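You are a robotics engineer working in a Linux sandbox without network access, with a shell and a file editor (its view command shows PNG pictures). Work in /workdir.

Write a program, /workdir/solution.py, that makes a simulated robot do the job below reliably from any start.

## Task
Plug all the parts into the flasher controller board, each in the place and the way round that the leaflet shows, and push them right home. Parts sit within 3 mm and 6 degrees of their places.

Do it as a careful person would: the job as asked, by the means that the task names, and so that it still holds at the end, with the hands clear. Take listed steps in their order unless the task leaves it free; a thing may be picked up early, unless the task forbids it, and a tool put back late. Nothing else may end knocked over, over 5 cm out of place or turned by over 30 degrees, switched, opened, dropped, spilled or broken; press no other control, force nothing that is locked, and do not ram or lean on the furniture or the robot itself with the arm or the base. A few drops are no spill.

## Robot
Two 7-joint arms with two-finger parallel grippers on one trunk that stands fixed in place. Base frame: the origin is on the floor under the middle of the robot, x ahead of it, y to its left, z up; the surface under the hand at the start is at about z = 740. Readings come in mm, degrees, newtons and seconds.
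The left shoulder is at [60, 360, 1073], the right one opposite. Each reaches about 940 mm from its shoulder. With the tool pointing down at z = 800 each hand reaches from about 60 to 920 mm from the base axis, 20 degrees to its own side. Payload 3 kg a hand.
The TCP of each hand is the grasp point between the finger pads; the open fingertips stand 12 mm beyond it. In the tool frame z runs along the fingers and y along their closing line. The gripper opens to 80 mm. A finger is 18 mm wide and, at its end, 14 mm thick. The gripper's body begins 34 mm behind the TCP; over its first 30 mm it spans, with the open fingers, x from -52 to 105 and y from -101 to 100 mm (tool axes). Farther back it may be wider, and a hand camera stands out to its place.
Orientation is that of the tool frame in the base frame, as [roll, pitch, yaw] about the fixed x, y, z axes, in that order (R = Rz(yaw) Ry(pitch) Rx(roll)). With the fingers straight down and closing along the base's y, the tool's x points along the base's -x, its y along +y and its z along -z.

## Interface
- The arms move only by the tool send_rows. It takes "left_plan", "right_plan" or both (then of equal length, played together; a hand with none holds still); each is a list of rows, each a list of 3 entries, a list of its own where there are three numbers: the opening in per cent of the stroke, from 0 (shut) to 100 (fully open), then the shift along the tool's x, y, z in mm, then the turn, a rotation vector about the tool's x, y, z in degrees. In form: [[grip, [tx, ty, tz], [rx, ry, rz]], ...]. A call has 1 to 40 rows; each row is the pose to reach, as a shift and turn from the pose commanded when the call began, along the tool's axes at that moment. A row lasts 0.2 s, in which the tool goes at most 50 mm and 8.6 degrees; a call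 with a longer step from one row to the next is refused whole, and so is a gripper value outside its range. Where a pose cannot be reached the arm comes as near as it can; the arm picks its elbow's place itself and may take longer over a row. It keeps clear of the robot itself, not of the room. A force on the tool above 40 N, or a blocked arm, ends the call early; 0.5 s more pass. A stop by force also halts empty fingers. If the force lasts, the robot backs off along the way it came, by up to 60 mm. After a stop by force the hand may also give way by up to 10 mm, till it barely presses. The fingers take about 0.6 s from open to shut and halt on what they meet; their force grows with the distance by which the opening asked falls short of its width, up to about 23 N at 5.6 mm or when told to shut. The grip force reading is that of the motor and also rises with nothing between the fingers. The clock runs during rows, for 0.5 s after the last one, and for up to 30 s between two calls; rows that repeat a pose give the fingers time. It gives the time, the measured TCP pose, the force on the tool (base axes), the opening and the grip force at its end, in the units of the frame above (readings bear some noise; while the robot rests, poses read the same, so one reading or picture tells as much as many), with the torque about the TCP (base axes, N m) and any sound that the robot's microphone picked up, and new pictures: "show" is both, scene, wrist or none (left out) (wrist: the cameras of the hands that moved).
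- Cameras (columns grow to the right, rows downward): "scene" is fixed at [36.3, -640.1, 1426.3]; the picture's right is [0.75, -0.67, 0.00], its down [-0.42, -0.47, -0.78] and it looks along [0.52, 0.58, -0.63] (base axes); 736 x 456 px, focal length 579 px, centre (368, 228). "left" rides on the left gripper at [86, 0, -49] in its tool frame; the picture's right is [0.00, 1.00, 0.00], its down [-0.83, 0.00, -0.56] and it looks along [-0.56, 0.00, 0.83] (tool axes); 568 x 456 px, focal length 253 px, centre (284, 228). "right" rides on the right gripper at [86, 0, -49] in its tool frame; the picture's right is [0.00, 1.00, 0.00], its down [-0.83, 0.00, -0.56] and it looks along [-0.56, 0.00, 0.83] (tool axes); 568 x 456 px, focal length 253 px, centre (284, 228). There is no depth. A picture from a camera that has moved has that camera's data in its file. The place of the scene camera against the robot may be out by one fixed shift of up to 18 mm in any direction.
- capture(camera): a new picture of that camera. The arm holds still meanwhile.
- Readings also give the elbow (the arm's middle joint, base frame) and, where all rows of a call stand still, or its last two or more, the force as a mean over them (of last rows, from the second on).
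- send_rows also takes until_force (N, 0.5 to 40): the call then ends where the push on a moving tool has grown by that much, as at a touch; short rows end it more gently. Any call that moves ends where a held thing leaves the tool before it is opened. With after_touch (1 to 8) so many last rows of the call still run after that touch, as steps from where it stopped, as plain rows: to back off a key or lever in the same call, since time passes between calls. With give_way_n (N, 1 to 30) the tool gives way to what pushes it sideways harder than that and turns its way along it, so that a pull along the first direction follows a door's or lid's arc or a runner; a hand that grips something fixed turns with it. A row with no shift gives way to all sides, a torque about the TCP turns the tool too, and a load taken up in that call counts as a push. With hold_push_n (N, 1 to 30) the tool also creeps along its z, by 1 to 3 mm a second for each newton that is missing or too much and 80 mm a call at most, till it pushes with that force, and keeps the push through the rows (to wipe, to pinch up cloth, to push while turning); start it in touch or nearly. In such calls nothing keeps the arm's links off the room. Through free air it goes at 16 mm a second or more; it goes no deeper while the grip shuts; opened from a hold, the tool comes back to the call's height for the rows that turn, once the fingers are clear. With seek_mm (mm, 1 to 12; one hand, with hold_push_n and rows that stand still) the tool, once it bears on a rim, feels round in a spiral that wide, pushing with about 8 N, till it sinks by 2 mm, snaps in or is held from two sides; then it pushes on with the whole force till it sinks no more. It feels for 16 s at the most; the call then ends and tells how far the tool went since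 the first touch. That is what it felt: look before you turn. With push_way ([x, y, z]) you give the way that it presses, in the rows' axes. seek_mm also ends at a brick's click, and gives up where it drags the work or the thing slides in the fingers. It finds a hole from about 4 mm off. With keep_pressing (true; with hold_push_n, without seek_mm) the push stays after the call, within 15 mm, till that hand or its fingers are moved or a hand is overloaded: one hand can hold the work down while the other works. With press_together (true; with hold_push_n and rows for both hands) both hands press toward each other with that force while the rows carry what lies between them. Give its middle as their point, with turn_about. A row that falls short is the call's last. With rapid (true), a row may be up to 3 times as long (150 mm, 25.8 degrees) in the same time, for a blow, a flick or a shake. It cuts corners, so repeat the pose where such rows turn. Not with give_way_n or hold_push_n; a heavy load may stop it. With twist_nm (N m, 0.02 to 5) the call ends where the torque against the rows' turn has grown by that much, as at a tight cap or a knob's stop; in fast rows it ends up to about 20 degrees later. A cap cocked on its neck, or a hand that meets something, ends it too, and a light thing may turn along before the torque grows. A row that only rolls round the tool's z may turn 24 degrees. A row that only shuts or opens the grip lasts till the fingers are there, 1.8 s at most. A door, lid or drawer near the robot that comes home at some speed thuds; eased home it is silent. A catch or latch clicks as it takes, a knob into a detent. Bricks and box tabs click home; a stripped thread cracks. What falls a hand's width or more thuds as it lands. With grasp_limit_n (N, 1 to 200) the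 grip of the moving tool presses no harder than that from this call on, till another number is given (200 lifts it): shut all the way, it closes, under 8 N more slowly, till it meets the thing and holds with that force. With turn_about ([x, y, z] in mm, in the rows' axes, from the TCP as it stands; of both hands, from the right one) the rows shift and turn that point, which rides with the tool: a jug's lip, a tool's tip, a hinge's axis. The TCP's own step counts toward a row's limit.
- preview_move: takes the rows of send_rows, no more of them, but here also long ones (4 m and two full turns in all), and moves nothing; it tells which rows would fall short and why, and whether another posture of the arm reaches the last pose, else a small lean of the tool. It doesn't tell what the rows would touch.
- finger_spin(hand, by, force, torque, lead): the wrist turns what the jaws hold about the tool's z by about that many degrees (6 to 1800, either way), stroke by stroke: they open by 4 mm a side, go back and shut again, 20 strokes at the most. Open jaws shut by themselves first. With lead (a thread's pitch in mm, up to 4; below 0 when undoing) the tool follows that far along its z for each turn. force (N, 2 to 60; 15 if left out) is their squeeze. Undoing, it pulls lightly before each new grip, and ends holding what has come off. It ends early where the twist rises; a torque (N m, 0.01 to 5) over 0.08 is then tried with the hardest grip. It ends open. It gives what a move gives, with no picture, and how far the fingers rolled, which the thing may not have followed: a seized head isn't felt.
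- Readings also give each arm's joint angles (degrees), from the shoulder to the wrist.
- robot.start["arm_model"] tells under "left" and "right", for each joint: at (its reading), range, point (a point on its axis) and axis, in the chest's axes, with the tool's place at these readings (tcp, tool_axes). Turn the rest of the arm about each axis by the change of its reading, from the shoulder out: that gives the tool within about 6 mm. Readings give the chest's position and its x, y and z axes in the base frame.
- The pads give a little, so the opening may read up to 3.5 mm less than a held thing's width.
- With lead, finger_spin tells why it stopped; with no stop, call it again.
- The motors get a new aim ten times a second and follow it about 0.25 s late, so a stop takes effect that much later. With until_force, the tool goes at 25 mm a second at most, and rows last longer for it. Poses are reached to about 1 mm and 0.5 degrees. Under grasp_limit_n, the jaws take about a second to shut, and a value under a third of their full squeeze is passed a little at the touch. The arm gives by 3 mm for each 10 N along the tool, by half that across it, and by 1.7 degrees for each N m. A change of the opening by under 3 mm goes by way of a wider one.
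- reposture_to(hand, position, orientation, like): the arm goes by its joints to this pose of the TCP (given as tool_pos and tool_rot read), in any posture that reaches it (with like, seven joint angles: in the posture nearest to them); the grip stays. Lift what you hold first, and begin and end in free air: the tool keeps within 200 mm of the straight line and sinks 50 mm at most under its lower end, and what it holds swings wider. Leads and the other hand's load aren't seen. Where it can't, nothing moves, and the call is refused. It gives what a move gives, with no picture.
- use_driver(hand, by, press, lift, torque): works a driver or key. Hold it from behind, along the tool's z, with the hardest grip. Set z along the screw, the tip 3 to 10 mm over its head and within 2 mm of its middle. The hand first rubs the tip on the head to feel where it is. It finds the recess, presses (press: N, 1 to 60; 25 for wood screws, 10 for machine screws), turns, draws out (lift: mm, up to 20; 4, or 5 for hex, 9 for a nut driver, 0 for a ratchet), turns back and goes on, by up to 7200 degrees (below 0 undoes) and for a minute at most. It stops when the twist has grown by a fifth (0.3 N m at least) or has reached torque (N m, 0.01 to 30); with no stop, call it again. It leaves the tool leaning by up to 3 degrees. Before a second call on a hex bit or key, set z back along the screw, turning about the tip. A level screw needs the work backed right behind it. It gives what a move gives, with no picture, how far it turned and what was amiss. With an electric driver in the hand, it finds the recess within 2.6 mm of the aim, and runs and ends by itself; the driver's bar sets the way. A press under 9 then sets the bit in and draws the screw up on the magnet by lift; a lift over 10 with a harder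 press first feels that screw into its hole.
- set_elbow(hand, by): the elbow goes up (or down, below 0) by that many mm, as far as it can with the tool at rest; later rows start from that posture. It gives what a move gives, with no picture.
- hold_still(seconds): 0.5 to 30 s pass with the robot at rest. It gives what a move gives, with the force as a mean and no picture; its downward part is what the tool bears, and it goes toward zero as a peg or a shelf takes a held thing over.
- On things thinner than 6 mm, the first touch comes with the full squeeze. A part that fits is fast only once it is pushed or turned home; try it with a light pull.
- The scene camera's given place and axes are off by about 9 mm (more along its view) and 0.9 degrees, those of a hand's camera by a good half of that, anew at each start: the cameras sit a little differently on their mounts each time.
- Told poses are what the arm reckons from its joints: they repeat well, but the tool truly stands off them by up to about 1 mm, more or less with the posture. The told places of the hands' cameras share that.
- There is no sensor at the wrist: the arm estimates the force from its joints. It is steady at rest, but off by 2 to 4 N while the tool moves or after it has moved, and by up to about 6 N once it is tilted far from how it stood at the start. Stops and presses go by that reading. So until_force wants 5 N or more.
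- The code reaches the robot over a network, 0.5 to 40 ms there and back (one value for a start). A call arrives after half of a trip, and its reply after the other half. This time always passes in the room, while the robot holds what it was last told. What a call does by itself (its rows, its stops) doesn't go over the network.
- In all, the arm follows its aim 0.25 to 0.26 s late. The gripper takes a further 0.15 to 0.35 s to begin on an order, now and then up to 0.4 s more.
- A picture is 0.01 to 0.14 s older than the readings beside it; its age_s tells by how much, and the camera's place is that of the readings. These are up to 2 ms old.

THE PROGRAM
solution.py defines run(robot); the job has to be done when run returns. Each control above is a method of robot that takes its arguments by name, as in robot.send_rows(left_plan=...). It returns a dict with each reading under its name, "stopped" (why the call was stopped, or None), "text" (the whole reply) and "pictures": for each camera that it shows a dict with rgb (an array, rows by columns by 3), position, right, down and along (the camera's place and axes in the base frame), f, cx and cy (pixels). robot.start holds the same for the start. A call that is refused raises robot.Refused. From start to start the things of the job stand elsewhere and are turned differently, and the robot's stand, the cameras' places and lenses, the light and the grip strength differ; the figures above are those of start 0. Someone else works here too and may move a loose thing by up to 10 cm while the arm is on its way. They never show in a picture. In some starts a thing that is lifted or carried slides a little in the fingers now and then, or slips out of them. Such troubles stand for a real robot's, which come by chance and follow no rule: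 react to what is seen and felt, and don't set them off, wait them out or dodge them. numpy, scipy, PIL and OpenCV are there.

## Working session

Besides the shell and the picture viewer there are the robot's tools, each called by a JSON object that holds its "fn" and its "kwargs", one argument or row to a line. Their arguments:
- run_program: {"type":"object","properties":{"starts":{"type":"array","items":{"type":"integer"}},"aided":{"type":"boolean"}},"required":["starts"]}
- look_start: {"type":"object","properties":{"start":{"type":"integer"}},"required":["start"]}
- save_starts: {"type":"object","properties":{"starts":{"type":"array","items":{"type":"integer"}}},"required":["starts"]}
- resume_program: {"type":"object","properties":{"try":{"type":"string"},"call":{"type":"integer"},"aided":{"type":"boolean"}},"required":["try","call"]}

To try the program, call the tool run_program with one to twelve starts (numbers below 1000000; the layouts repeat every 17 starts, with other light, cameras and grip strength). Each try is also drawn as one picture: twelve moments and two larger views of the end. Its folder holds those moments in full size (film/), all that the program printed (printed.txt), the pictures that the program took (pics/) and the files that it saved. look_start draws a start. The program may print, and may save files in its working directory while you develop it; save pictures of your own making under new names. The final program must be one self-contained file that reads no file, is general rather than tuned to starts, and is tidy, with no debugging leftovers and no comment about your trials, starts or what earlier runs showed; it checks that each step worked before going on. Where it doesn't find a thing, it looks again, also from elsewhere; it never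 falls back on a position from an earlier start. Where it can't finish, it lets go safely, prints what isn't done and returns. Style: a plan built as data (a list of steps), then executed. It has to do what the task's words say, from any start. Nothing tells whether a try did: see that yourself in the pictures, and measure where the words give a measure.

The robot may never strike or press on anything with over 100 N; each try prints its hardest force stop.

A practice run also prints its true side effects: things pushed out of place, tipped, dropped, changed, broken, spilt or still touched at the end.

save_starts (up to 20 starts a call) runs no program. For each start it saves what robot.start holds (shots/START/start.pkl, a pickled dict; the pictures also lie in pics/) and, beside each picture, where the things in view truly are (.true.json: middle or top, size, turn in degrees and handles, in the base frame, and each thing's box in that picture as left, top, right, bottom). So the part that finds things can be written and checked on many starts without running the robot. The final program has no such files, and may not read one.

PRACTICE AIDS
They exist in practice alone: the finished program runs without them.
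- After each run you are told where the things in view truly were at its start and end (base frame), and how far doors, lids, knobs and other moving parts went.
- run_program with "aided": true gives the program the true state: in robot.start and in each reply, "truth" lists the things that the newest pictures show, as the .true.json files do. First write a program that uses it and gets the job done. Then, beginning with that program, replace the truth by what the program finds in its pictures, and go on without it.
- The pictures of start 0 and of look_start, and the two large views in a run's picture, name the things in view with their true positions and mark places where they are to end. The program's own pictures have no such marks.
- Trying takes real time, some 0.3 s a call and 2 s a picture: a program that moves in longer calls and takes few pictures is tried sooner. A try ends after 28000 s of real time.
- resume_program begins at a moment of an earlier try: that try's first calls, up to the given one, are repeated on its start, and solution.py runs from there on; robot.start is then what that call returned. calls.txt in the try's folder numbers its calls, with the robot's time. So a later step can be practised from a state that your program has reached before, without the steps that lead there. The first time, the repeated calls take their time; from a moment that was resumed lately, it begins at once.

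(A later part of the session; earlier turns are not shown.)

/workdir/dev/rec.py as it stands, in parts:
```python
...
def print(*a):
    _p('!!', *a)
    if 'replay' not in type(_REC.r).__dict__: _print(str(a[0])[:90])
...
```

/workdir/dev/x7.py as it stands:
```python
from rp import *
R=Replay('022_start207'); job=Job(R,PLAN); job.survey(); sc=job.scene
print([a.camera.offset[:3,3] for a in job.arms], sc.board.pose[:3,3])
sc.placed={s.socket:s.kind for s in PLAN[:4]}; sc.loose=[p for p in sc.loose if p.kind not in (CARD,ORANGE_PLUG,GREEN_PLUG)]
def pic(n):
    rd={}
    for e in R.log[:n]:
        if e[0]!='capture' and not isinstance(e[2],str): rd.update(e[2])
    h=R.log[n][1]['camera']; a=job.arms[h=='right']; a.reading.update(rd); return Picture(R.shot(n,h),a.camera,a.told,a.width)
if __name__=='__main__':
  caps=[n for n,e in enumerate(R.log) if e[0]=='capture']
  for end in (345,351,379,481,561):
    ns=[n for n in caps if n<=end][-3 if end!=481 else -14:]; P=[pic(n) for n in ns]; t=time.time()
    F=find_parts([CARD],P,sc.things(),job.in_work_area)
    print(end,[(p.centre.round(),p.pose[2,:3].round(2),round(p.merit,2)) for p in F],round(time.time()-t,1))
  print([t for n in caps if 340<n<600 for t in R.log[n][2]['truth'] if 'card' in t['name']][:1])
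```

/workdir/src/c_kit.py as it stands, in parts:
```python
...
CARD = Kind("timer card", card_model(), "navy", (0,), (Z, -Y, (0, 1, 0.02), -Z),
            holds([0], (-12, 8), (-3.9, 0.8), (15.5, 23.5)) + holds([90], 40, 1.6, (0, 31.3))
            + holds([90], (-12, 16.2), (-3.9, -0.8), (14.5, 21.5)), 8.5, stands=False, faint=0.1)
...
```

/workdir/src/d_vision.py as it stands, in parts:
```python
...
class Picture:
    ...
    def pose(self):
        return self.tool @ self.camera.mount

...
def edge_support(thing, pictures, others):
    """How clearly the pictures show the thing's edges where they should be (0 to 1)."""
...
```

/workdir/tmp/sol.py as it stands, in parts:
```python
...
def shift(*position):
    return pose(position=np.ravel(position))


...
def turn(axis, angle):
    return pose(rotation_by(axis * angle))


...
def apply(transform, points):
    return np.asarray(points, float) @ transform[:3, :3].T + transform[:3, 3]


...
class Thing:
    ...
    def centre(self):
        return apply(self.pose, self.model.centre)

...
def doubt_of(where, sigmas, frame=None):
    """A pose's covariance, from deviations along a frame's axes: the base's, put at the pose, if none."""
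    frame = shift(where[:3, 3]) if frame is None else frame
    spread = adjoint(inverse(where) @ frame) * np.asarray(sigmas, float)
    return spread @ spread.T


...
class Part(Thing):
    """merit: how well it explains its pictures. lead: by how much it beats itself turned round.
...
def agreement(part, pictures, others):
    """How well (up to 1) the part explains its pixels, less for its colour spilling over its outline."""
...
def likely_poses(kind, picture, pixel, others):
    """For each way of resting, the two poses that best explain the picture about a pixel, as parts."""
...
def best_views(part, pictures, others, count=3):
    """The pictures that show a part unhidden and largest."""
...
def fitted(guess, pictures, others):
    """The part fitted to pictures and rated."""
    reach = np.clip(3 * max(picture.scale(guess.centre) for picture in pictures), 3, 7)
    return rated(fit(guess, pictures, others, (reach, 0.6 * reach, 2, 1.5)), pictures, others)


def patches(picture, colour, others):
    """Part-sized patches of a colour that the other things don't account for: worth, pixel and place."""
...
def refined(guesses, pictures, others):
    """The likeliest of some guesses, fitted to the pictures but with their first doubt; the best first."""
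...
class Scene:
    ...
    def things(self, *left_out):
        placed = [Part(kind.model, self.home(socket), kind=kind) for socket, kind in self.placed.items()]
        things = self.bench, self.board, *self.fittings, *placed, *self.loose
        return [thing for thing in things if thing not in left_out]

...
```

```bash
cd /workdir; cat src/g_arm.py; sed -n 28,48p src/f_parts.py
```

```text
# ----------------------------------------------------------------------------------------------
# The arms
# ----------------------------------------------------------------------------------------------

class Trouble(Exception):
    """A step didn't work as planned."""


FULL_OPENING = 80.0
FINGERTIP = 12.0
RELEASE = 6.0
CAMERA_PLACE = (86, 0, -49)
PAD_OUTLINE = np.float32([(9, -6), (9, FINGERTIP), (-9, FINGERTIP), (-9, -6)])
CAMERA_BODY = Boxes.spanning((-26, 0, -15, 15, -26, 0), (-90, -26, -9, 9, -22, 2))
HAND_BODY = (Boxes.spanning((-22, 22, -102, 102, -42, -34), (-32, 32, -102, 102, -126, -40),
                            (-52, -28, -16, 16, -86, -46), (-50, 50, -50, 50, -270, -126))
             + CAMERA_BODY.at(shift(99, 0, -49) @ turn(Y, -34)))
TRUNK = Boxes.spanning((-200, 150, -220, 220, 0, 1500))
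LINK_RADIUS = 62.0
READY_HEIGHT = 1000.0
PARKED_JOINTS = (-30, -26, 0, 148, 0, 58, -30)
# Ways to hold the upper arm, the most natural first: where it leans to, from the arm's plane, and how far.
LEANS = ((0, 0), (-40, 25), (40, 25), (-40, -25), (40, -25), (-75, 40), (75, 40), (-75, -40), (75, -40))


@functools.lru_cache(maxsize=None)
def finger_boxes(opening):
    slices = ((9, 0, 14, -7, FINGERTIP), (10.5, 2, 21, -14, -3), (10.5, 2, 28, -34, -14))
    return Boxes.spanning(*((-x, x, *sorted((side * (opening / 2 + inner), side * (opening / 2 + outer))), low, high)
                            for x, inner, outer, low, high in slices for side in (-1, 1)))


def glide(start, end, swing=None, step=45.0, angle=8.0):
    """Poses from one to another, easing in and out; swing is the change of yaw, the short way if None."""
    swing = wrap(tool_yaw(end) - tool_yaw(start)) if swing is None else swing
    travel, rest = end[:3, 3] - start[:3, 3], rotation_vector(inverse(turn(Z, swing) @ start) @ end)
    count = math.ceil(max(np.linalg.norm(travel) / step, math.hypot(swing, np.linalg.norm(rest)) / angle) - 0.001)
    speeds = np.r_[0.5, np.ones(count - 1), 0.5] if count else []
    return [pose(rotation_by(Z * swing * share) @ start[:3, :3] @ rotation_by(rest * share),
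                 start[:3, 3] + travel * share) for share in np.cumsum(speeds) / count]


def raised(tool, height):
    return shift(0, 0, height) @ tool


class Linkage:
    """An arm's joints, to tell ahead how it will follow a path. Each row of joint angles is one posture."""

    def __init__(self, model, chest):
        self.rest, self.limits = np.array(model["at"]), np.array(model["range"])
        self.limits[3, 0] = 22
        points, axes = apply(chest, [*model["point"], model["tcp"]]), unit(np.array(model["axis"]) @ chest[:3, :3].T)
        self.shoulder, self.spans, self.axes = points[0], np.diff(points, axis=0), axes
        self.crosses = np.cross(np.eye(3), axes[:, None])
        self.tool_axes = chest[:3, :3] @ Rotation.from_matrix(np.transpose(model["tool_axes"])).as_matrix()

    def posed(self, joints):
        """The tool's axes, a point on each joint's axis followed by the TCP, and the joints' axes."""
        angles = np.radians(joints - self.rest)[..., None, None]
        turns = np.eye(3) + np.sin(angles) * self.crosses + (1 - np.cos(angles)) * (self.crosses @ self.crosses)
        rotations = np.stack(list(itertools.accumulate(turns.swapaxes(0, 1), np.matmul)), axis=1)
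        spans, axes = (np.einsum("nkij,kj->nki", rotations, vectors) for vectors in (self.spans, self.axes))
        points = self.shoulder + np.insert(spans.cumsum(1), 0, 0, axis=1)
        return rotations[:, -1] @ self.tool_axes, points, axes

    def solve(self, joints, target, rounds):
        """Takes postures to a pose with the least turning of the joints, as the arm does. Tells which got there."""
        for _ in range(rounds):
            rotation, points, axes = self.posed(joints)
            miss = np.c_[(target[:3, 3] - points[:, -1]) / 1000,
                         np.cross(rotation, target[:3, :3], axis=-2).sum(-1) / 2]
            slopes = np.dstack([np.cross(axes, points[:, -1:] - points[:, :-1]) / 1000, axes])
            step = slopes @ np.linalg.solve(slopes.swapaxes(1, 2) @ slopes + 1e-6 * np.eye(6), miss[..., None])
            joints = joints + np.degrees(step[..., 0]).clip(-25, 25)
        return joints, np.abs(miss).max(1) < 0.002

    def spare(self, joints):
        """How far each posture is from the end of a joint's range."""
        return np.minimum(joints - self.limits[:, 0], self.limits[:, 1] - joints).min(1)

    def links(self, joints):
        """The middles of balls that cover the forearm and the wrist."""
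        points = self.posed(joints)[1]
        return np.linspace(points[:, 3], points[:, 4], 5, axis=1)[:, 2:]


@dataclass(eq=False)
class Camera:
    """A hand's camera: its told and its true pose on the tool, and its colour cast.

    offset: the shift from the tool's told poses to its true ones. pad_point: the TCP in the camera's axes.
    """
    told: np.ndarray
    mount: np.ndarray
    tint: np.ndarray = 1.0
    offset: np.ndarray = field(default_factory=pose)
    pad_point: np.ndarray = None


def camera_pose(shot):
    axes = np.transpose([shot["right"], shot["down"], shot["along"]])
    return pose(Rotation.from_matrix(axes).as_matrix(), shot["position"])


@dataclass(eq=False)
class Load:
    """A part in a hand, its pose in the tool's axes; the width at which it was pinched, and the tool's pose then."""
    part: Part
    width: float
    pick: np.ndarray

    def tool_for(self, goal):
        return goal @ inverse(self.part.pose)


class Arm:
    """One arm.

    reading: the robot's latest reply, which both arms share.
    snapped: whether a part was heard to snap into its socket, and not to pop out again.
    """

    def __init__(self, robot, name, reading):
        self.robot, self.name, self.reading = robot, name, reading
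        self.side = 1 if name == "left" else -1
        chest = pose(np.transpose(reading["chest axes"]), reading["chest position"])
        self.linkage = Linkage(robot.start["arm_model"][name], chest)
        mount = inverse(self.told) @ camera_pose(robot.start["pictures"][name])
        self.camera = Camera(mount, mount)
        self.opening, self.load, self.snapped = FULL_OPENING, None, False
        self.at_start, self.parking = (self.tool, self.joints), tool_pose((400, 560 * self.side, 1050))
        self.keep_out = Boxes.spanning((150, 520, *about(-560 * self.side, 260), 1020, 1700))

    @property
    def told(self):
        rotation = Rotation.from_euler("xyz", self.reading[f"{self.name}_tool_rot"], degrees=True)
        return pose(rotation.as_matrix(), self.reading[f"{self.name}_tool_pos"])

    @property
    def tool(self):
        return self.camera.offset @ self.told

    @property
    def joints(self):
        return np.array(self.reading[f"{self.name}_joint angles"])

    @property
    def width(self):
        return self.reading[f"{self.name}_width"]

    @property
    def fingers(self):
        """The boxes of the fingers and of what they hold, in the tool's axes."""
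        return finger_boxes(round(max(self.opening, self.width))) + (self.load.part.boxes if self.load else Boxes())

    @property
    def held(self):
        """The part in the hand, as it stands in the room."""
        return self.load.part.at(self.tool @ self.load.part.pose)

    @property
    def lost_load(self):
        return self.width < min(self.load.width - 2.5, 1.0)

    def check_load(self):
        if self.lost_load:
            raise Trouble("it slipped out of the fingers")

    def reaches(self, tool):
        """Whether the wrist, which lies to one side of the tool's axis, would be within the arm's length."""
        x, y, z = apply(inverse(tool), self.linkage.shoulder)
        return math.hypot(math.hypot(x, y) - 88, z + 207) < 716

    def ready_for(self, tool):
        """The pose, high over the bench, from which the hand sets out for another and to which it goes back."""
        return tool_pose((500, self.side * np.clip(self.side * tool[1, 3], 60, 400), READY_HEIGHT), tool_yaw(tool))

    def postures_at(self, tool):
        """Postures with the fingers pointing about down at a pose, the most natural first."""
        heading = -self.side * bearing(tool[:3, 3] - self.linkage.shoulder)
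        roll = wrap(heading + self.side * tool_yaw(tool) + 45) - 45
        guesses = [(heading + way, lean, -way, 120, 0, 60, roll + turns)
                   for turns in (0, -360, 360) for way, lean in LEANS if abs(roll + turns + 45) < 215]
        joints, reached = self.linkage.solve(np.array(guesses), tool, 8)
        return joints[reached & (self.linkage.spare(joints) > 8)]

    def call(self, control, **arguments):
        """One call of the robot's. Gives why it stopped, or None."""
        try:
            reply = control(**arguments)
        except self.robot.Refused as refusal:
            raise Trouble(f"a move was refused: {refusal}") from refusal
        self.reading.update(reply)
        for sound in re.findall("snap|pop", str(reply.get("heard", ""))):
            self.snapped = sound == "snap"
        return reply["stopped"]

    def send(self, poses, **options):
        """Takes the tool through poses in one call."""
        steps = [step_between(self.tool, where).tolist() for where in poses]
        rows = [[100 * self.opening / FULL_OPENING, step[:3], step[3:]] for step in steps]
        return self.call(self.robot.send_rows, **{f"{self.name}_plan": rows}, **options)

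    def reposture(self, tool, joints):
        """Goes to a pose by the joints, which undoes the drift that they gather from move to move."""
        orientation = Rotation.from_matrix(tool[:3, :3]).as_euler("xyz", degrees=True)
        if self.call(self.robot.reposture_to, hand=self.name, position=tool[:3, 3].tolist(),
                     orientation=orientation.tolist(), like=[float(angle) for angle in joints]):
            raise Trouble(f"the {self.name} arm was held up")

    def move(self, path):
        """Goes along a path in free air."""
        while path:
            turned = np.array([np.linalg.norm(step_between(self.tool, where)[3:]) for where in path[:40]])
            count = len(turned) if turned.max() < 165 else int(np.argmax(turned >= 165))
            stopped, end = self.send(path[:count]), path[count - 1]
            if not stopped and 3 < distance(self.tool, end) < 20:
                stopped = self.send(glide(self.tool, end))
            if stopped or distance(self.tool, end) > 6:
                raise Trouble(f"the {self.name} arm was held up: {stopped or 'out of reach'}")
            path = path[count:]

    def move_to(self, target):
        """Goes straight to a pose close by."""
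        self.move(glide(self.tool, target, step=20, angle=5))

    def feel(self, target, force, slowly=4.0, step=1.2):
        """Goes up or down to a pose, the last stretch slowly. Tells whether it met that force on the way."""
        before = raised(target, np.clip(self.tool[2, 3] - target[2, 3], -slowly, slowly))
        path = glide(self.tool, before, step=5, angle=2) + glide(before, target, step=step)
        return self.send(path[:40] or [target], until_force=force) is not None

    def seek(self, force, radius):
        """Feels round for the hole under what it holds, and pushes down into it."""
        self.send([self.tool] * 2, hold_push_n=force, seek_mm=radius, push_way=(-self.tool[2, :3]).tolist())

    def slide(self, by, force):
        """Goes sideways while it keeps pushing down."""
        path = glide(self.tool, shift(by) @ self.tool, step=4)
        self.send(path, hold_push_n=force, push_way=(-self.tool[2, :3]).tolist())

    def grip(self, opening):
        self.opening = float(np.clip(opening, 0, FULL_OPENING))
        if self.send([self.tool] * 2):
            self.send([self.tool] * 2)

    def release(self):
        """Opens the fingers clear of what they hold, or held before it slipped."""
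        width, self.load = max(self.width, self.load.width if self.load else 0), None
        self.grip(width + RELEASE)

    def picture(self):
        shot = self.robot.capture(camera=self.name)["pictures"][self.name]
        return Picture(shot, self.camera, self.told, self.width)

    def settled_on(self, level):
        return self.at(shift(0, 0, level - self.foot) @ self.pose)


def height_under(things, places):
    """The height of the topmost surface at each place."""
    depth = np.full(len(places), np.inf)
    eyes = np.c_[np.asarray(places)[:, :2], np.full(len(places), 2000.0)]
    for thing in things:
        back = inverse(thing.pose)
        depth = np.minimum(depth, thing.model.cast(apply(back, eyes), np.tile(-back[:3, 2], (len(eyes), 1)))[0])
    return 2000 - depth


def gains(picture, pixels, others):
    """For each pixel and material, how much better (-1 to 1) it explains the pixel than the other things do.

    Also gives how far each pixel's ray is free; that is 0 where the picture shows nothing.
    """
    depth, expected, _ = cast([*others, *picture.hand], picture.eye, picture.rays(pixels))
```

```bash
cd /workdir/dev; timeout 550 python3 u8.py 022_start207 022_start208 022_start3008 022_start3010
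```

```text
022_start207 58s missing ['relay'] leads [[899.0, 120.0, 750.0], [777.0, -472.0, 748.0]]
022_start208 79s missing ['timer card'] leads []
022_start3008 84s missing [] leads [[693.0, -371.0, 748.0]]
   timer card [686.0, -223.0, 769.0] off [ 0.7  0.1 -0.4] tilt 3/3 dyaw 0 merit 0.66
022_start3010 74s missing [] leads []
```

```bash
cd /workdir; head -30 runs/022_start207/log.txt | cut -c1-220; echo; head -30 runs/022_start208/log.txt | cut -c1-220; cat dev/rec.py
```

```text
[32]   looked 13 False doubts 2 missing ['relay'] last ('timer card', array([ 716., -303.,  769.]), np.float64(0.76))
[32] stock 12 0.91 0.88 0.85 0.85 0.84 0.83 0.81 0.80 0.79 0.79 0.78 0.76 ['relay']
[40]   looked 3 [893. 113.] doubts 1 missing [] last ('relay', array([895., 117., 759.]), np.float64(0.96))
[40] 12 V IN [ 706. -408.  752.] up 1.0 r>(75,15|-90,14 w14+9)
[45]   look [1.1 0.8 0.3] merit 0.90 lead 3.4 calls 1
[52]   held [ 0.2 -0.4  0.5] [0.3 0.4 0. ] true [-0.8  0.7  0.8]
[55]   push True off [-0.5  0.5 -1. ] snap 
[58]   seat True [ 0.1  0.4  0.4 -0.5 -0.1  0.5] merit 0.69 calls 1
[58] LAMP 1 [568. -24. 752.] up 1.0 r>(-21,-0|-270,0 w14+9)
[62]   look [-0.2  1.1  0.1] merit 0.92 lead 3.7 calls 1
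[68]   held [-0.4  1.1  0.2] [ 0.1  0.9 -0. ] true [ 1.  -1.5  0.1]
[71]   push True off [-1.3  1.4 -0.6] snap 
[75]   seat True [-0.1  0.1  0.3 -0.3  0.2 -0.1] merit 0.69 calls 1
[75] LAMP 2 [486. 127. 752.] up 1.0 l>(-90,-0|-270,-0 w14+9)
[80]   look [ 0.3 -0.8 -0.2] merit 0.96 lead 4.0 calls 1
[87]   held [-0.3 -0.2  0.2] [ 0.2  0.2 -0. ] true [1.3 0.4 0.3]
[90]   push True off [ 0.4  0.  -1.2] snap 
[94]   seat True [ 0.6  0.2  0.3 -0.3 -0.1 -0.3] merit 0.67 calls 1
[94] LAMP 3 [ 800. -341.  752.] up 1.0 r>(8,-0|-180,0 w16+9)
[99]   look [-0.1  0.5  0.2] merit 0.94 lead 4.8 calls 1
[106]   held [-0.5  0.6  0.6] [ 0.3  0.1 -0. ] true [ 1.6 -0.6  0.7]
[109]   push True off [-0.4  0.  -0.7] snap 
[112]   seat True [-0.4  0.4 -0.2 -1.  -0.1 -0.1] merit 0.70 calls 1
[112] TIMER [ 716. -303.  769.] up 1.0 r>(-265,-0|-270,1 w5+9)
[116]   look [ 0.3 -0.4  0.1] merit 0.67 lead 3.1 calls 1
[121] !! timer card into TIMER: the right arm was held up: stopped in row 6 (right hand): the held thing left the tool; the commanded pose is now the measured one
[129]   looked 3 [ 686. -143.] doubts 0 missing [] last ('timer card', array([ 689., -293.,  760.]), np.float64(0.91))
[129] TIMER [ 689. -293.  760.] up 0.0 r~(3,-0|0,1 w40+9)
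[133]   look [-0.1  1.3  0.3] merit 0.89 lead 3.6 calls 1
[139]   held [ 0.3 -0.1 -0.2] [ 0.2  1.2 -0. ] true [-0.4 -0.2  1.1]

[31]   looked 14 False doubts 0 missing ['timer card'] last ('relay', array([480., 138., 748.]), np.float64(0.62))
[31] stock 12 0.88 0.88 0.86 0.86 0.82 0.79 0.78 0.78 0.73 0.71 0.70 0.62 ['timer card']
[37]   looked 3 [ 614. -111.] doubts 0 missing [] last ('timer card', array([ 657., -131.,  769.]), np.float64(0.73))
[37] 12 V IN [ 456. -118.  752.] up 1.0 r>(10,-0|90,-1 w14+9)
[41]   look [ 0.5  0.2 -0.1] merit 0.84 lead 3.4 calls 1
[47]   held [1.1 0.6 1.4] [0.1 0.1 0. ] true [-0.3 -0.7  1.4]
[50]   push True off [-0.7 -0.5 -1.2] snap 
[53]   seat True [ 0.1  0.3  0.5 -0.4  0.4  0.2] merit 0.60 calls 1
[53] LAMP 1 [637. 317. 762.] up 1.0 l>(0,-0|-90,1 w14+9)
[58]   look [-0.6 -0.6 -0.2] merit 0.83 lead 3.5 calls 1
[64]   held [ 0.4 -0.2  0.6] [-0.   0.8 -0. ] true [-0.4 -0.   1.7]
[67]   push True off [-0.3  0.2  0.9] snap seek
[70]   seat True [-0.8  0.1  1.3  0.1 -0.2 -0.1] merit 0.65 calls 1
[70] LAMP 2 [592. 363. 762.] up 1.0 l>(0,-0|-0,1 w16+9)
[74]   look [ 0.1 -0.4 -0.4] merit 0.78 lead 4.4 calls 1
[80]   held [-0.4 -0.1 -0.2] [-0.1  1.4 -0. ] true [0.2 0.3 1. ]
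[83]   push True off [ 0.2 -0.7 -0.3] snap 
[86]   seat True [-0.2 -1.   1.2  0.3 -0.5  0.5] merit 0.60 calls 1
[86] LAMP 3 [718. -84. 752.] up 1.0 r>(49,-0|90,0 w14+9)
[91] !! green plug into LAMP 3: it isn't where it was
[98]   looked 3 [718. -84.] doubts 1 missing ['green plug'] last ('timer card', array([ 657., -131.,  769.]), np.float64(0.73))
[104]   looked 3 [ 708. -139.] doubts 0 missing [] last ('green plug', array([ 708., -139.,  752.]), np.float64(0.77))
[104] LAMP 3 [ 708. -139.  752.] up 1.0 r>(48,-0|90,1 w14+4)
[108]   look [ 0.5  0.6 -0.2] merit 0.84 lead 3.4 calls 1
[114]   held [ 1.1  0.4 -0.2] [-0.1 -0.2 -0. ] true [ 0.7 -1.2 -0.2]
[117]   push True off [-0.6  1.3 -0.6] snap 
[121]   seat True [-0.1  0.   0.3  0.   0.2  0.3] merit 0.61 calls 1
[121] TIMER [ 657. -131.  769.] up 1.0 r>(-267,-0|90,0 w5+9)
[128]   look [-0.4  1.4  0.2] merit 0.76 lead 4.4 calls 4
[134]   held [0.8 0.4 0.3] [ 0.1 -1.3  0. ] true [ 0.7 -0.7 -0.4]


# ---- DEV ONLY: recording ----
import pickle, traceback, time as _time
class _Rec:
    def __init__(s, r):
        s.r, s.start, s.Refused, s.log, s.n = r, r.start, r.Refused, [], 0
        s.log.append(('start', {}, s.strip(r.start)))
    def strip(s, reply):
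        out = dict(reply)
        out['pictures'] = {c: {k: v for k, v in p.items() if k != 'rgb'} for c, p in (reply.get('pictures') or {}).items()}
        return out
    def __getattr__(s, name):
        def call(**kw):
            s.n += 1
            try: reply = getattr(s.r, name)(**kw)
            except s.Refused as e:
                s.log.append((name, kw, str(e))); raise
            s.log.append((name, kw, s.strip(reply)))
            return reply
        return call
_REC = None
_EVENTS = []
def _ev(tag, **data):
    _EVENTS.append((_REC.n if _REC else 0, tag, data))
def _wrap(cls, name, after=None):
    f = getattr(cls, name)
    def g(self, *a, **k):
        n0 = _REC.n
        r = f(self, *a, **k)
        if after: after(self, r, n0, *a, **k)
        return r
    setattr(cls, name, g)
_LINES = []
_print = print
def _p(*a):
    _LINES.append(' '.join(map(str, (f'[{_REC.n}]', *a))))
    if 'replay' in type(_REC.r).__dict__: _print(_LINES[-1], flush=True)
def print(*a):
    _p('!!', *a)
    if 'replay' not in type(_REC.r).__dict__: _print(str(a[0])[:90])
def _desc(m):
    put = m.goal @ inverse(m.grasp.held)
    return f"{m.arm.name[0]}{'>' if m.plugs_in else '~'}({tool_yaw(m.grasp.pick):.0f},{tool_tilt(m.grasp.pick):.0f}|{tool_yaw(put):.0f},{tool_tilt(put):.0f} w{m.grasp.width:.0f}+{m.grasp.opening-m.grasp.span:.0f})"
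_wrap(Job, 'choose', lambda s, r, n, step: _p(step.socket, 'NONE', r[0].centre.round()) if r[1] is None else (_ev('choose', socket=step.socket, pose=r[0].pose, goal=r[1].goal), _p(step.socket, r[0].centre.round(), f'up {r[0].pose[2,2]:.1f}', _desc(r[1]))))
_wrap(Job, 'take_stock', lambda s, r, n, *a: _p('stock', len(s.scene.loose), ' '.join(f'{p.merit:.2f}' for p in s.scene.loose), [k.name for k in s.missing()]))
_wrap(Job, 'look_for_missing', lambda s, r, n, pics, aim=None: _p('  looked', len(pics), aim is not None and aim[:2].round(), 'doubts', len(r), 'missing', [k.name for k in s.missing()], 'last', s.scene.loose and (s.scene.loose[-1].kind.name, s.scene.loose[-1].centre.round(), round(s.scene.loose[-1].merit, 2))))
_wrap(Job, 'look_at', lambda s, r, n, arm, part: _p(f'  look {(r.centre-part.centre).round(1)} merit {r.merit:.2f} lead {r.lead:.1f} calls {_REC.n-n}'))
_wrap(Job, 'find_blades', lambda s, r, n, b: (_ev('blades', pose=r.pose), _p(f'  blades {bearing(r.pose[:3,0]):.0f} {r.blades_seen} calls {_REC.n-n}', [(t['yaw']) for t in s.arms[0].reading.get('truth') or [] if t['name'] == 'buzzer'])))
_wrap(Job, 'seat_of', lambda s, r, n, arm, kind, goal: _p(f'  seat {r[1]} {step_between(goal, r[0].pose).round(1)} merit {r[0].merit:.2f} calls {_REC.n-n}'))
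_wrap(Job, 'push_in', lambda s, r, n, arm, goal: _p(f'  push {r} off {(arm.tool - arm.load.tool_for(goal))[:3,3].round(1)} {"".join(str(e[2].get("heard") or "") for e in _REC.log[n+1:])}', 'seek' * ('seek_mm' in _REC.log[-1][1])))
_oc = Job.carry_to
def _carry(s, arm, goal):
    before = arm.load.part.pose; c = arm.load.part.model.centre
    try: return _oc(s, arm, goal)
    finally:
        if _REC.log[-1][0] == 'capture':
            now = arm.load.part.pose; _ev('carried', held=now, before=before, kind=arm.load.part.kind.name)
            t = [apply(inverse(arm.tool), t['centre']) for t in _REC.log[-1][2].get('truth') or []]; t = [(x - apply(now, c)).round(1) for x in t if np.linalg.norm(x - apply(now, c)) < 20]
            _p(f'  held {(apply(now, c) - apply(before, c)).round(1)} {rotation_vector(now @ inverse(before)).round(1)} true', *t)
Job.carry_to = _carry
_wrap(Job, 'put_back', lambda s, r, n, arm: _p('  put back at', arm.tool[:3,3].round()))
_run = run
def run(robot):
    global _REC
    np.set_printoptions(suppress=True, precision=2, linewidth=170)
    _REC = _Rec(robot)
    try: _run(_REC)
    except Exception: _print(traceback.format_exc()[-250:]); _p('!! CRASH', traceback.format_exc())
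    finally:
        if 'replay' not in type(robot).__dict__: pickle.dump((_REC.log, _EVENTS), open('rec.pkl', 'wb')); open('log.txt', 'w').write('\n'.join(_LINES) + '\n')
_wrap(Job, 'press_on', lambda s, r, n, part, force, onward=None: _p('  touched', r.name, r.tool[:3,3].round(1), round(tool_yaw(r.tool)), round(tool_tilt(r.tool)), onward))
```

```bash
cd /workdir/dev; sed -i "s/job=Job(R,PLAN); job.survey()/job=Job(R,PLAN); job.search=lambda:None; job.survey()/" x7.py; timeout 550 python3 x7.py; sed -n 30,80p ../runs/022_start207/log.txt | cut -c1-200
```

```text
[array([-0.15,  0.18,  0.23]), array([ 0.15, -0.18, -0.24])] [682.99 -79.82 766.75]
345 [] 0.6
351 [] 0.5
379 [] 0.2
481 [] 2.1
561 [] 0.2
[{'name': 'timer card', 'centre': [758.0, -140.0, 757.0], 'size': [40.0, 5.0, 40.0], 'yaw': -90.0, 'tilt': 142, 'foot_top_z': [740.0, 775.0]}]
[139]   held [ 0.3 -0.1 -0.2] [ 0.2  1.2 -0. ] true [-0.4 -0.2  1.1]
[145]   look [0.2 0.2 0.5] merit 0.95 lead 3.5 calls 1
[145] TIMER [ 535. -210.  743.] up 0.0 l~(0,-33|-90,64 w40+9)
[150]   look [-0.6 -0.5 -0.5] merit 0.92 lead 2.8 calls 1
[156]   held [ 0.3 -0.2 -0.4] [ 0.1 -0.   0.1] true [-0.9  0.1  1. ]
[161] !! timer card into TIMER: it isn't where it was
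[167]   looked 3 [518. 142.] doubts 0 missing [] last ('timer card', array([519., 126., 743.]), np.float64(0.95))
[167] TIMER [519. 126. 743.] up -0.0 l>(-91,45|0,-45 w28+9)
[171]   look [ 0.4 -0.5  0.2] merit 0.94 lead 2.7 calls 1
[178]   held [-0.4  0.3  0.9] [0.4 0.2 0.1] true [-0.2 -0.5  0. ]
[181]   push True off [ -0.1   2.7 -13.3] snap 
[188]   seat False [ 0.4 -0.2  7.8 -1.9 -4.8 -2.3] merit 0.54 calls 5
[195]   touched right [ 691.7 -144.3  874.1] 15 -1 None
[200]   seat False [-0.3 -0.2  6.7 -4.9 -2.2  4.5] merit 0.65 calls 5
[200] !! timer card into TIMER: it doesn't sit right
[201] TIMER [ 686. -141.  796.] up 1.0 r>(-266,-0|-270,-2 w5+9)
[205]   look [1.8 1.1 0. ] merit 0.73 lead 2.6 calls 1
[211]   held [-0.3  1.3 -0.2] [ 0.   0.2 -0.1] true [-1.  -1.6  3.1]
[214]   push False off [ 3.1 -0.4 -2.8]  seek
[217]   held [-0.7  1.4 -0. ] [ 0.1 -0.   0. ] true [-1.3 -3.7  0.5]
[220]   push False off [ 1.7  0.3 -2.5]  
[224]   held [-0.4  1.3 -0.2] [0.1 0.2 0. ] true [-1.5 -4.   0.7]
[227]   push False off [ 1.9 -0.1 -2.8]  
[229] !! timer card into TIMER: it doesn't go in
[234]   put back at [ 534. -210.  776.]
[270]   looked 14 False doubts 1 missing [] last ('relay', array([572.,  69., 748.]), np.float64(0.8))
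[270] stock 9 0.97 0.93 0.90 0.89 0.89 0.85 0.81 0.81 0.80 []
[270] TIMER [ 534. -195.  743.] up 0.0 r~(86,-0|90,-1 w40+9)
[274]   look [1.1 0.4 0.2] merit 0.78 lead 3.4 calls 1
[280]   held [-0.8  1.2 -0.4] [ 0.5 -0.1 -0. ] true [-0.2 -0.7  0.7]
[286]   look [ 2.4 -0.4  0.1] merit 0.77 lead 3.3 calls 1
[286] TIMER [ 521. -291.  743.] up 0.0 l~(-89,-33|-90,64 w40+9)
[291]   look [-1.1  0.5  0.3] merit 0.97 lead 3.8 calls 1
[297]   held [ 0.5 -0.2  0.3] [0.1 0.7 0.1] true [0.2 0.4 0.7]
[302] !! timer card into TIMER: it isn't where it was
[308]   looked 3 [518. 142.] doubts 0 missing [] last ('timer card', array([519., 125., 743.]), np.float64(0.95))
[308] TIMER [519. 125. 743.] up -0.0 r>(89,-33|-180,57 w28+9)
[313]   look [ 0.8  0.1 -0.6] merit 0.97 lead 2.5 calls 1
[320]   held [1.4 0.3 1.7] [0.2 6.6 0.1] true [-3.6 -0.7  2.2]
[323]   push False off [-0.5  0.3 -5.8]  
[325] !! timer card into TIMER: it slipped out of the fingers
[334]   looked 3 [ 686. -142.] doubts 0 missing [] last ('timer card', array([ 704., -119.,  776.]), np.float64(0.92))
[334] TIMER NONE [ 704. -119.  776.]
[339]   touched right [ 797.1 -153.6  800.5] 30 0 [ 93.97 -34.2    0.  ]
[345]   looked 3 [ 798. -153.] doubts 0 missing ['timer card'] last ('relay', array([572.,  69., 748.]), np.float64(0.8))
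[351]   looked 3 [ 704. -119.] doubts 0 missing ['timer card'] last ('relay', array([572.,  69., 748.]), np.float64(0.8))
[357]   looked 3 [ 673. -284.] doubts 0 missing ['timer card'] last ('relay', array([572.,  69., 748.]), np.float64(0.8))
[365]   looked 3 [683. 132.] doubts 0 missing ['timer card'] last ('relay', array([572.,  69., 748.]), np.float64(0.8))
[373]   looked 3 [ 843. -190.] doubts 0 missing ['timer card'] last ('relay', array([572.,  69., 748.]), np.float64(0.8))
[379]   looked 3 [ 683. -190.] doubts 0 missing ['timer card'] last ('relay', array([572.,  69., 748.]), np.float64(0.8))
[387]   looked 3 [843.  30.] doubts 0 missing ['timer card'] last ('relay', array([572.,  69., 748.]), np.float64(0.8))
```

```bash
cd /workdir; cat dev/pv.py | head -30; python3 dev/pv.py 022_start207 1 0,0,568,456 341 343 345 347 349 351; ls -la tmp/pv.png
```

```text
# pv.py RUN scale x0,y0,x1,y1 calls... : crops of recorded pictures
import sys,glob,pickle,cv2,numpy as np
run=sys.argv[1]; sc=float(sys.argv[2]); x0,y0,x1,y1=map(int,sys.argv[3].split(','))
log,_=pickle.load(open(f'/workdir/runs/{run}/rec.pkl','rb'))
files=dict(zip([n for n,e in enumerate(log) if e[0]=='capture'],sorted((f for f in glob.glob(f'/workdir/runs/{run}/pics/*.png') if '/000_' not in f),key=lambda f:int(f.split('/')[-1].split('_')[0]))))
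ims=[]
for n in map(int,sys.argv[4:]):
    im=cv2.resize(cv2.imread(files[n])[y0:y1,x0:x1],None,fx=sc,fy=sc,interpolation=cv2.INTER_CUBIC); cv2.putText(im,str(n),(4,14),0,0.5,(0,255,255),1); ims.append(im)
k=max(1,min(len(ims),int(1400//ims[0].shape[1])))
while len(ims)%k: ims.append(ims[0]*0)
cv2.imwrite('/workdir/tmp/pv.png',np.vstack([np.hstack(ims[i:i+k]) for i in range(0,len(ims),k)]))
-rw-r--r-- 1 agent agent 2085865 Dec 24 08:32 tmp/pv.png
```

View /workdir/tmp/pv.png

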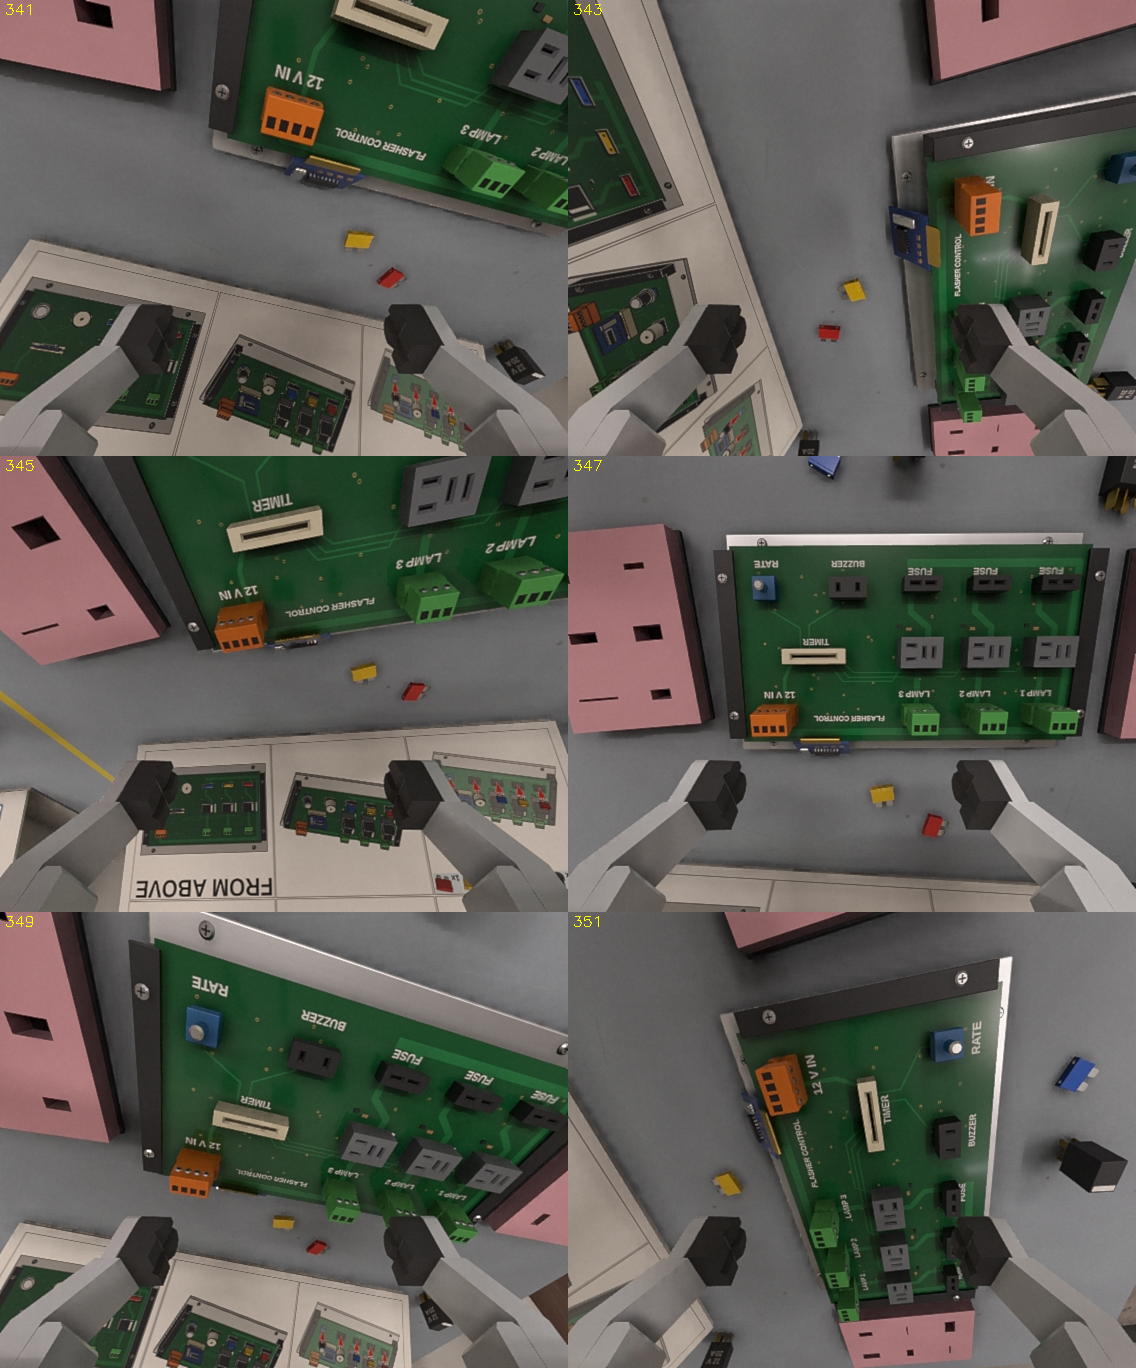

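```bash
cd /workdir/dev; cat > x8.py <<'EOF'
from x7 import *
P=[pic(n) for n in (341,343,345)]; O=sc.things()
for p in P:
    L=patches(p,'navy',O); print([(round(a),px.round(),pl.round()) for a,px,pl in L])
    for a,px,pl in L:
        if math.dist(pl[:2],(758,-140))>40: continue
        G=likely_poses(CARD,p,px,O)
        for g in G:
            V=best_views(g,P,O); print('  ',g.centre.round(),g.pose[2,:3].round(2),len(V),V and round(agreement(g,V,O),2))
        r=refined(G,P,O); print('  refined',[(x.centre.round(),x.pose[2,:3].round(2),round(x.merit,2)) for x in r])
# from the truth
for a in (0,180):
  for tilt in (142,-142):
    w=turn(Z,-90+a)@turn(X,tilt); w=shift(np.array([758,-140,757])-apply(w,CARD.model.centre))@w
    g=Part(CARD.model,w,doubt_of(w,(3,3,3,5,5,5),shift(758,-140,757)),CARD); f=fitted(g,P,O); print(a,tilt,f.centre.round(),f.pose[2,:3].round(2),f.merit,agreement(f,P,O),edge_support(f,P,O))
EOF
timeout 500 python3 x8.py
```

```text
[array([-0.15,  0.18,  0.23]), array([ 0.15, -0.18, -0.24])] [682.99 -79.82 766.75]
[(58, array([299., 166.]), array([ 757., -154.,  755.])), (7, array([292., 393.]), array([1034.,  -78.,  755.])), (18, array([250., 405.]), array([1081., -121.,  755.]))]
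   [ 752. -142.  766.] [0. 0. 1.] 3 -0.39
   [ 737. -168.  766.] [0. 0. 1.] 3 -0.52
   [ 763. -137.  743.] [ 0. -1.  0.] 3 -0.53
   [ 754. -135.  743.] [ 0. -1.  0.] 3 -0.49
   [ 758. -139.  743.] [0.   1.   0.02] 3 -0.61
   [ 756. -134.  743.] [0.   1.   0.02] 3 -0.59
   [ 750. -145.  766.] [ 0.  0. -1.] 3 -0.32
   [ 766. -155.  766.] [ 0.  0. -1.] 3 -0.53
  refined []
[(283, array([344., 237.]), array([ 757., -141.,  755.])), (20, array([ 43., 335.]), array([1012.,  -90.,  755.]))]
   [ 751. -136.  760.] [0. 0. 1.] 3 -0.37
   [ 755. -138.  766.] [0. 0. 1.] 3 -0.39
   [ 753. -136.  749.] [ 0. -1.  0.] 3 0.05
   [ 750. -136.  749.] [ 0. -1.  0.] 3 0.02
   [ 750. -139.  749.] [0.   1.   0.02] 3 -0.14
   [ 758. -137.  749.] [0.   1.   0.02] 3 -0.33
   [ 753. -134.  760.] [ 0.  0. -1.] 3 -0.26
   [ 754. -141.  766.] [ 0.  0. -1.] 3 -0.34
  refined []
[(2, array([502., 344.]), array([1061.,  100.,  755.])), (5, array([352., 352.]), array([1052., -102.,  755.])), (13, array([319., 365.]), array([1096., -153.,  755.]))]
0 142 [ 757. -140.  754.] [ 0.05  0.74 -0.68] -0.042612020713031135 -0.39532701613225335 0.0734019831374607
0 -142 [ 758. -140.  758.] [ 0.   -0.61 -0.79] 0.7516552390826061 0.5739281948075095 0.4862548555718019
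180 142 [ 758. -140.  758.] [-0.  -0.6 -0.8] 0.751435916870844 0.5769321285948461 0.48395980343122796
180 -142 [ 759. -140.  755.] [-0.14  0.63 -0.77] -0.1677219908619704 -0.45422207609292287 0.052518729579321355
```

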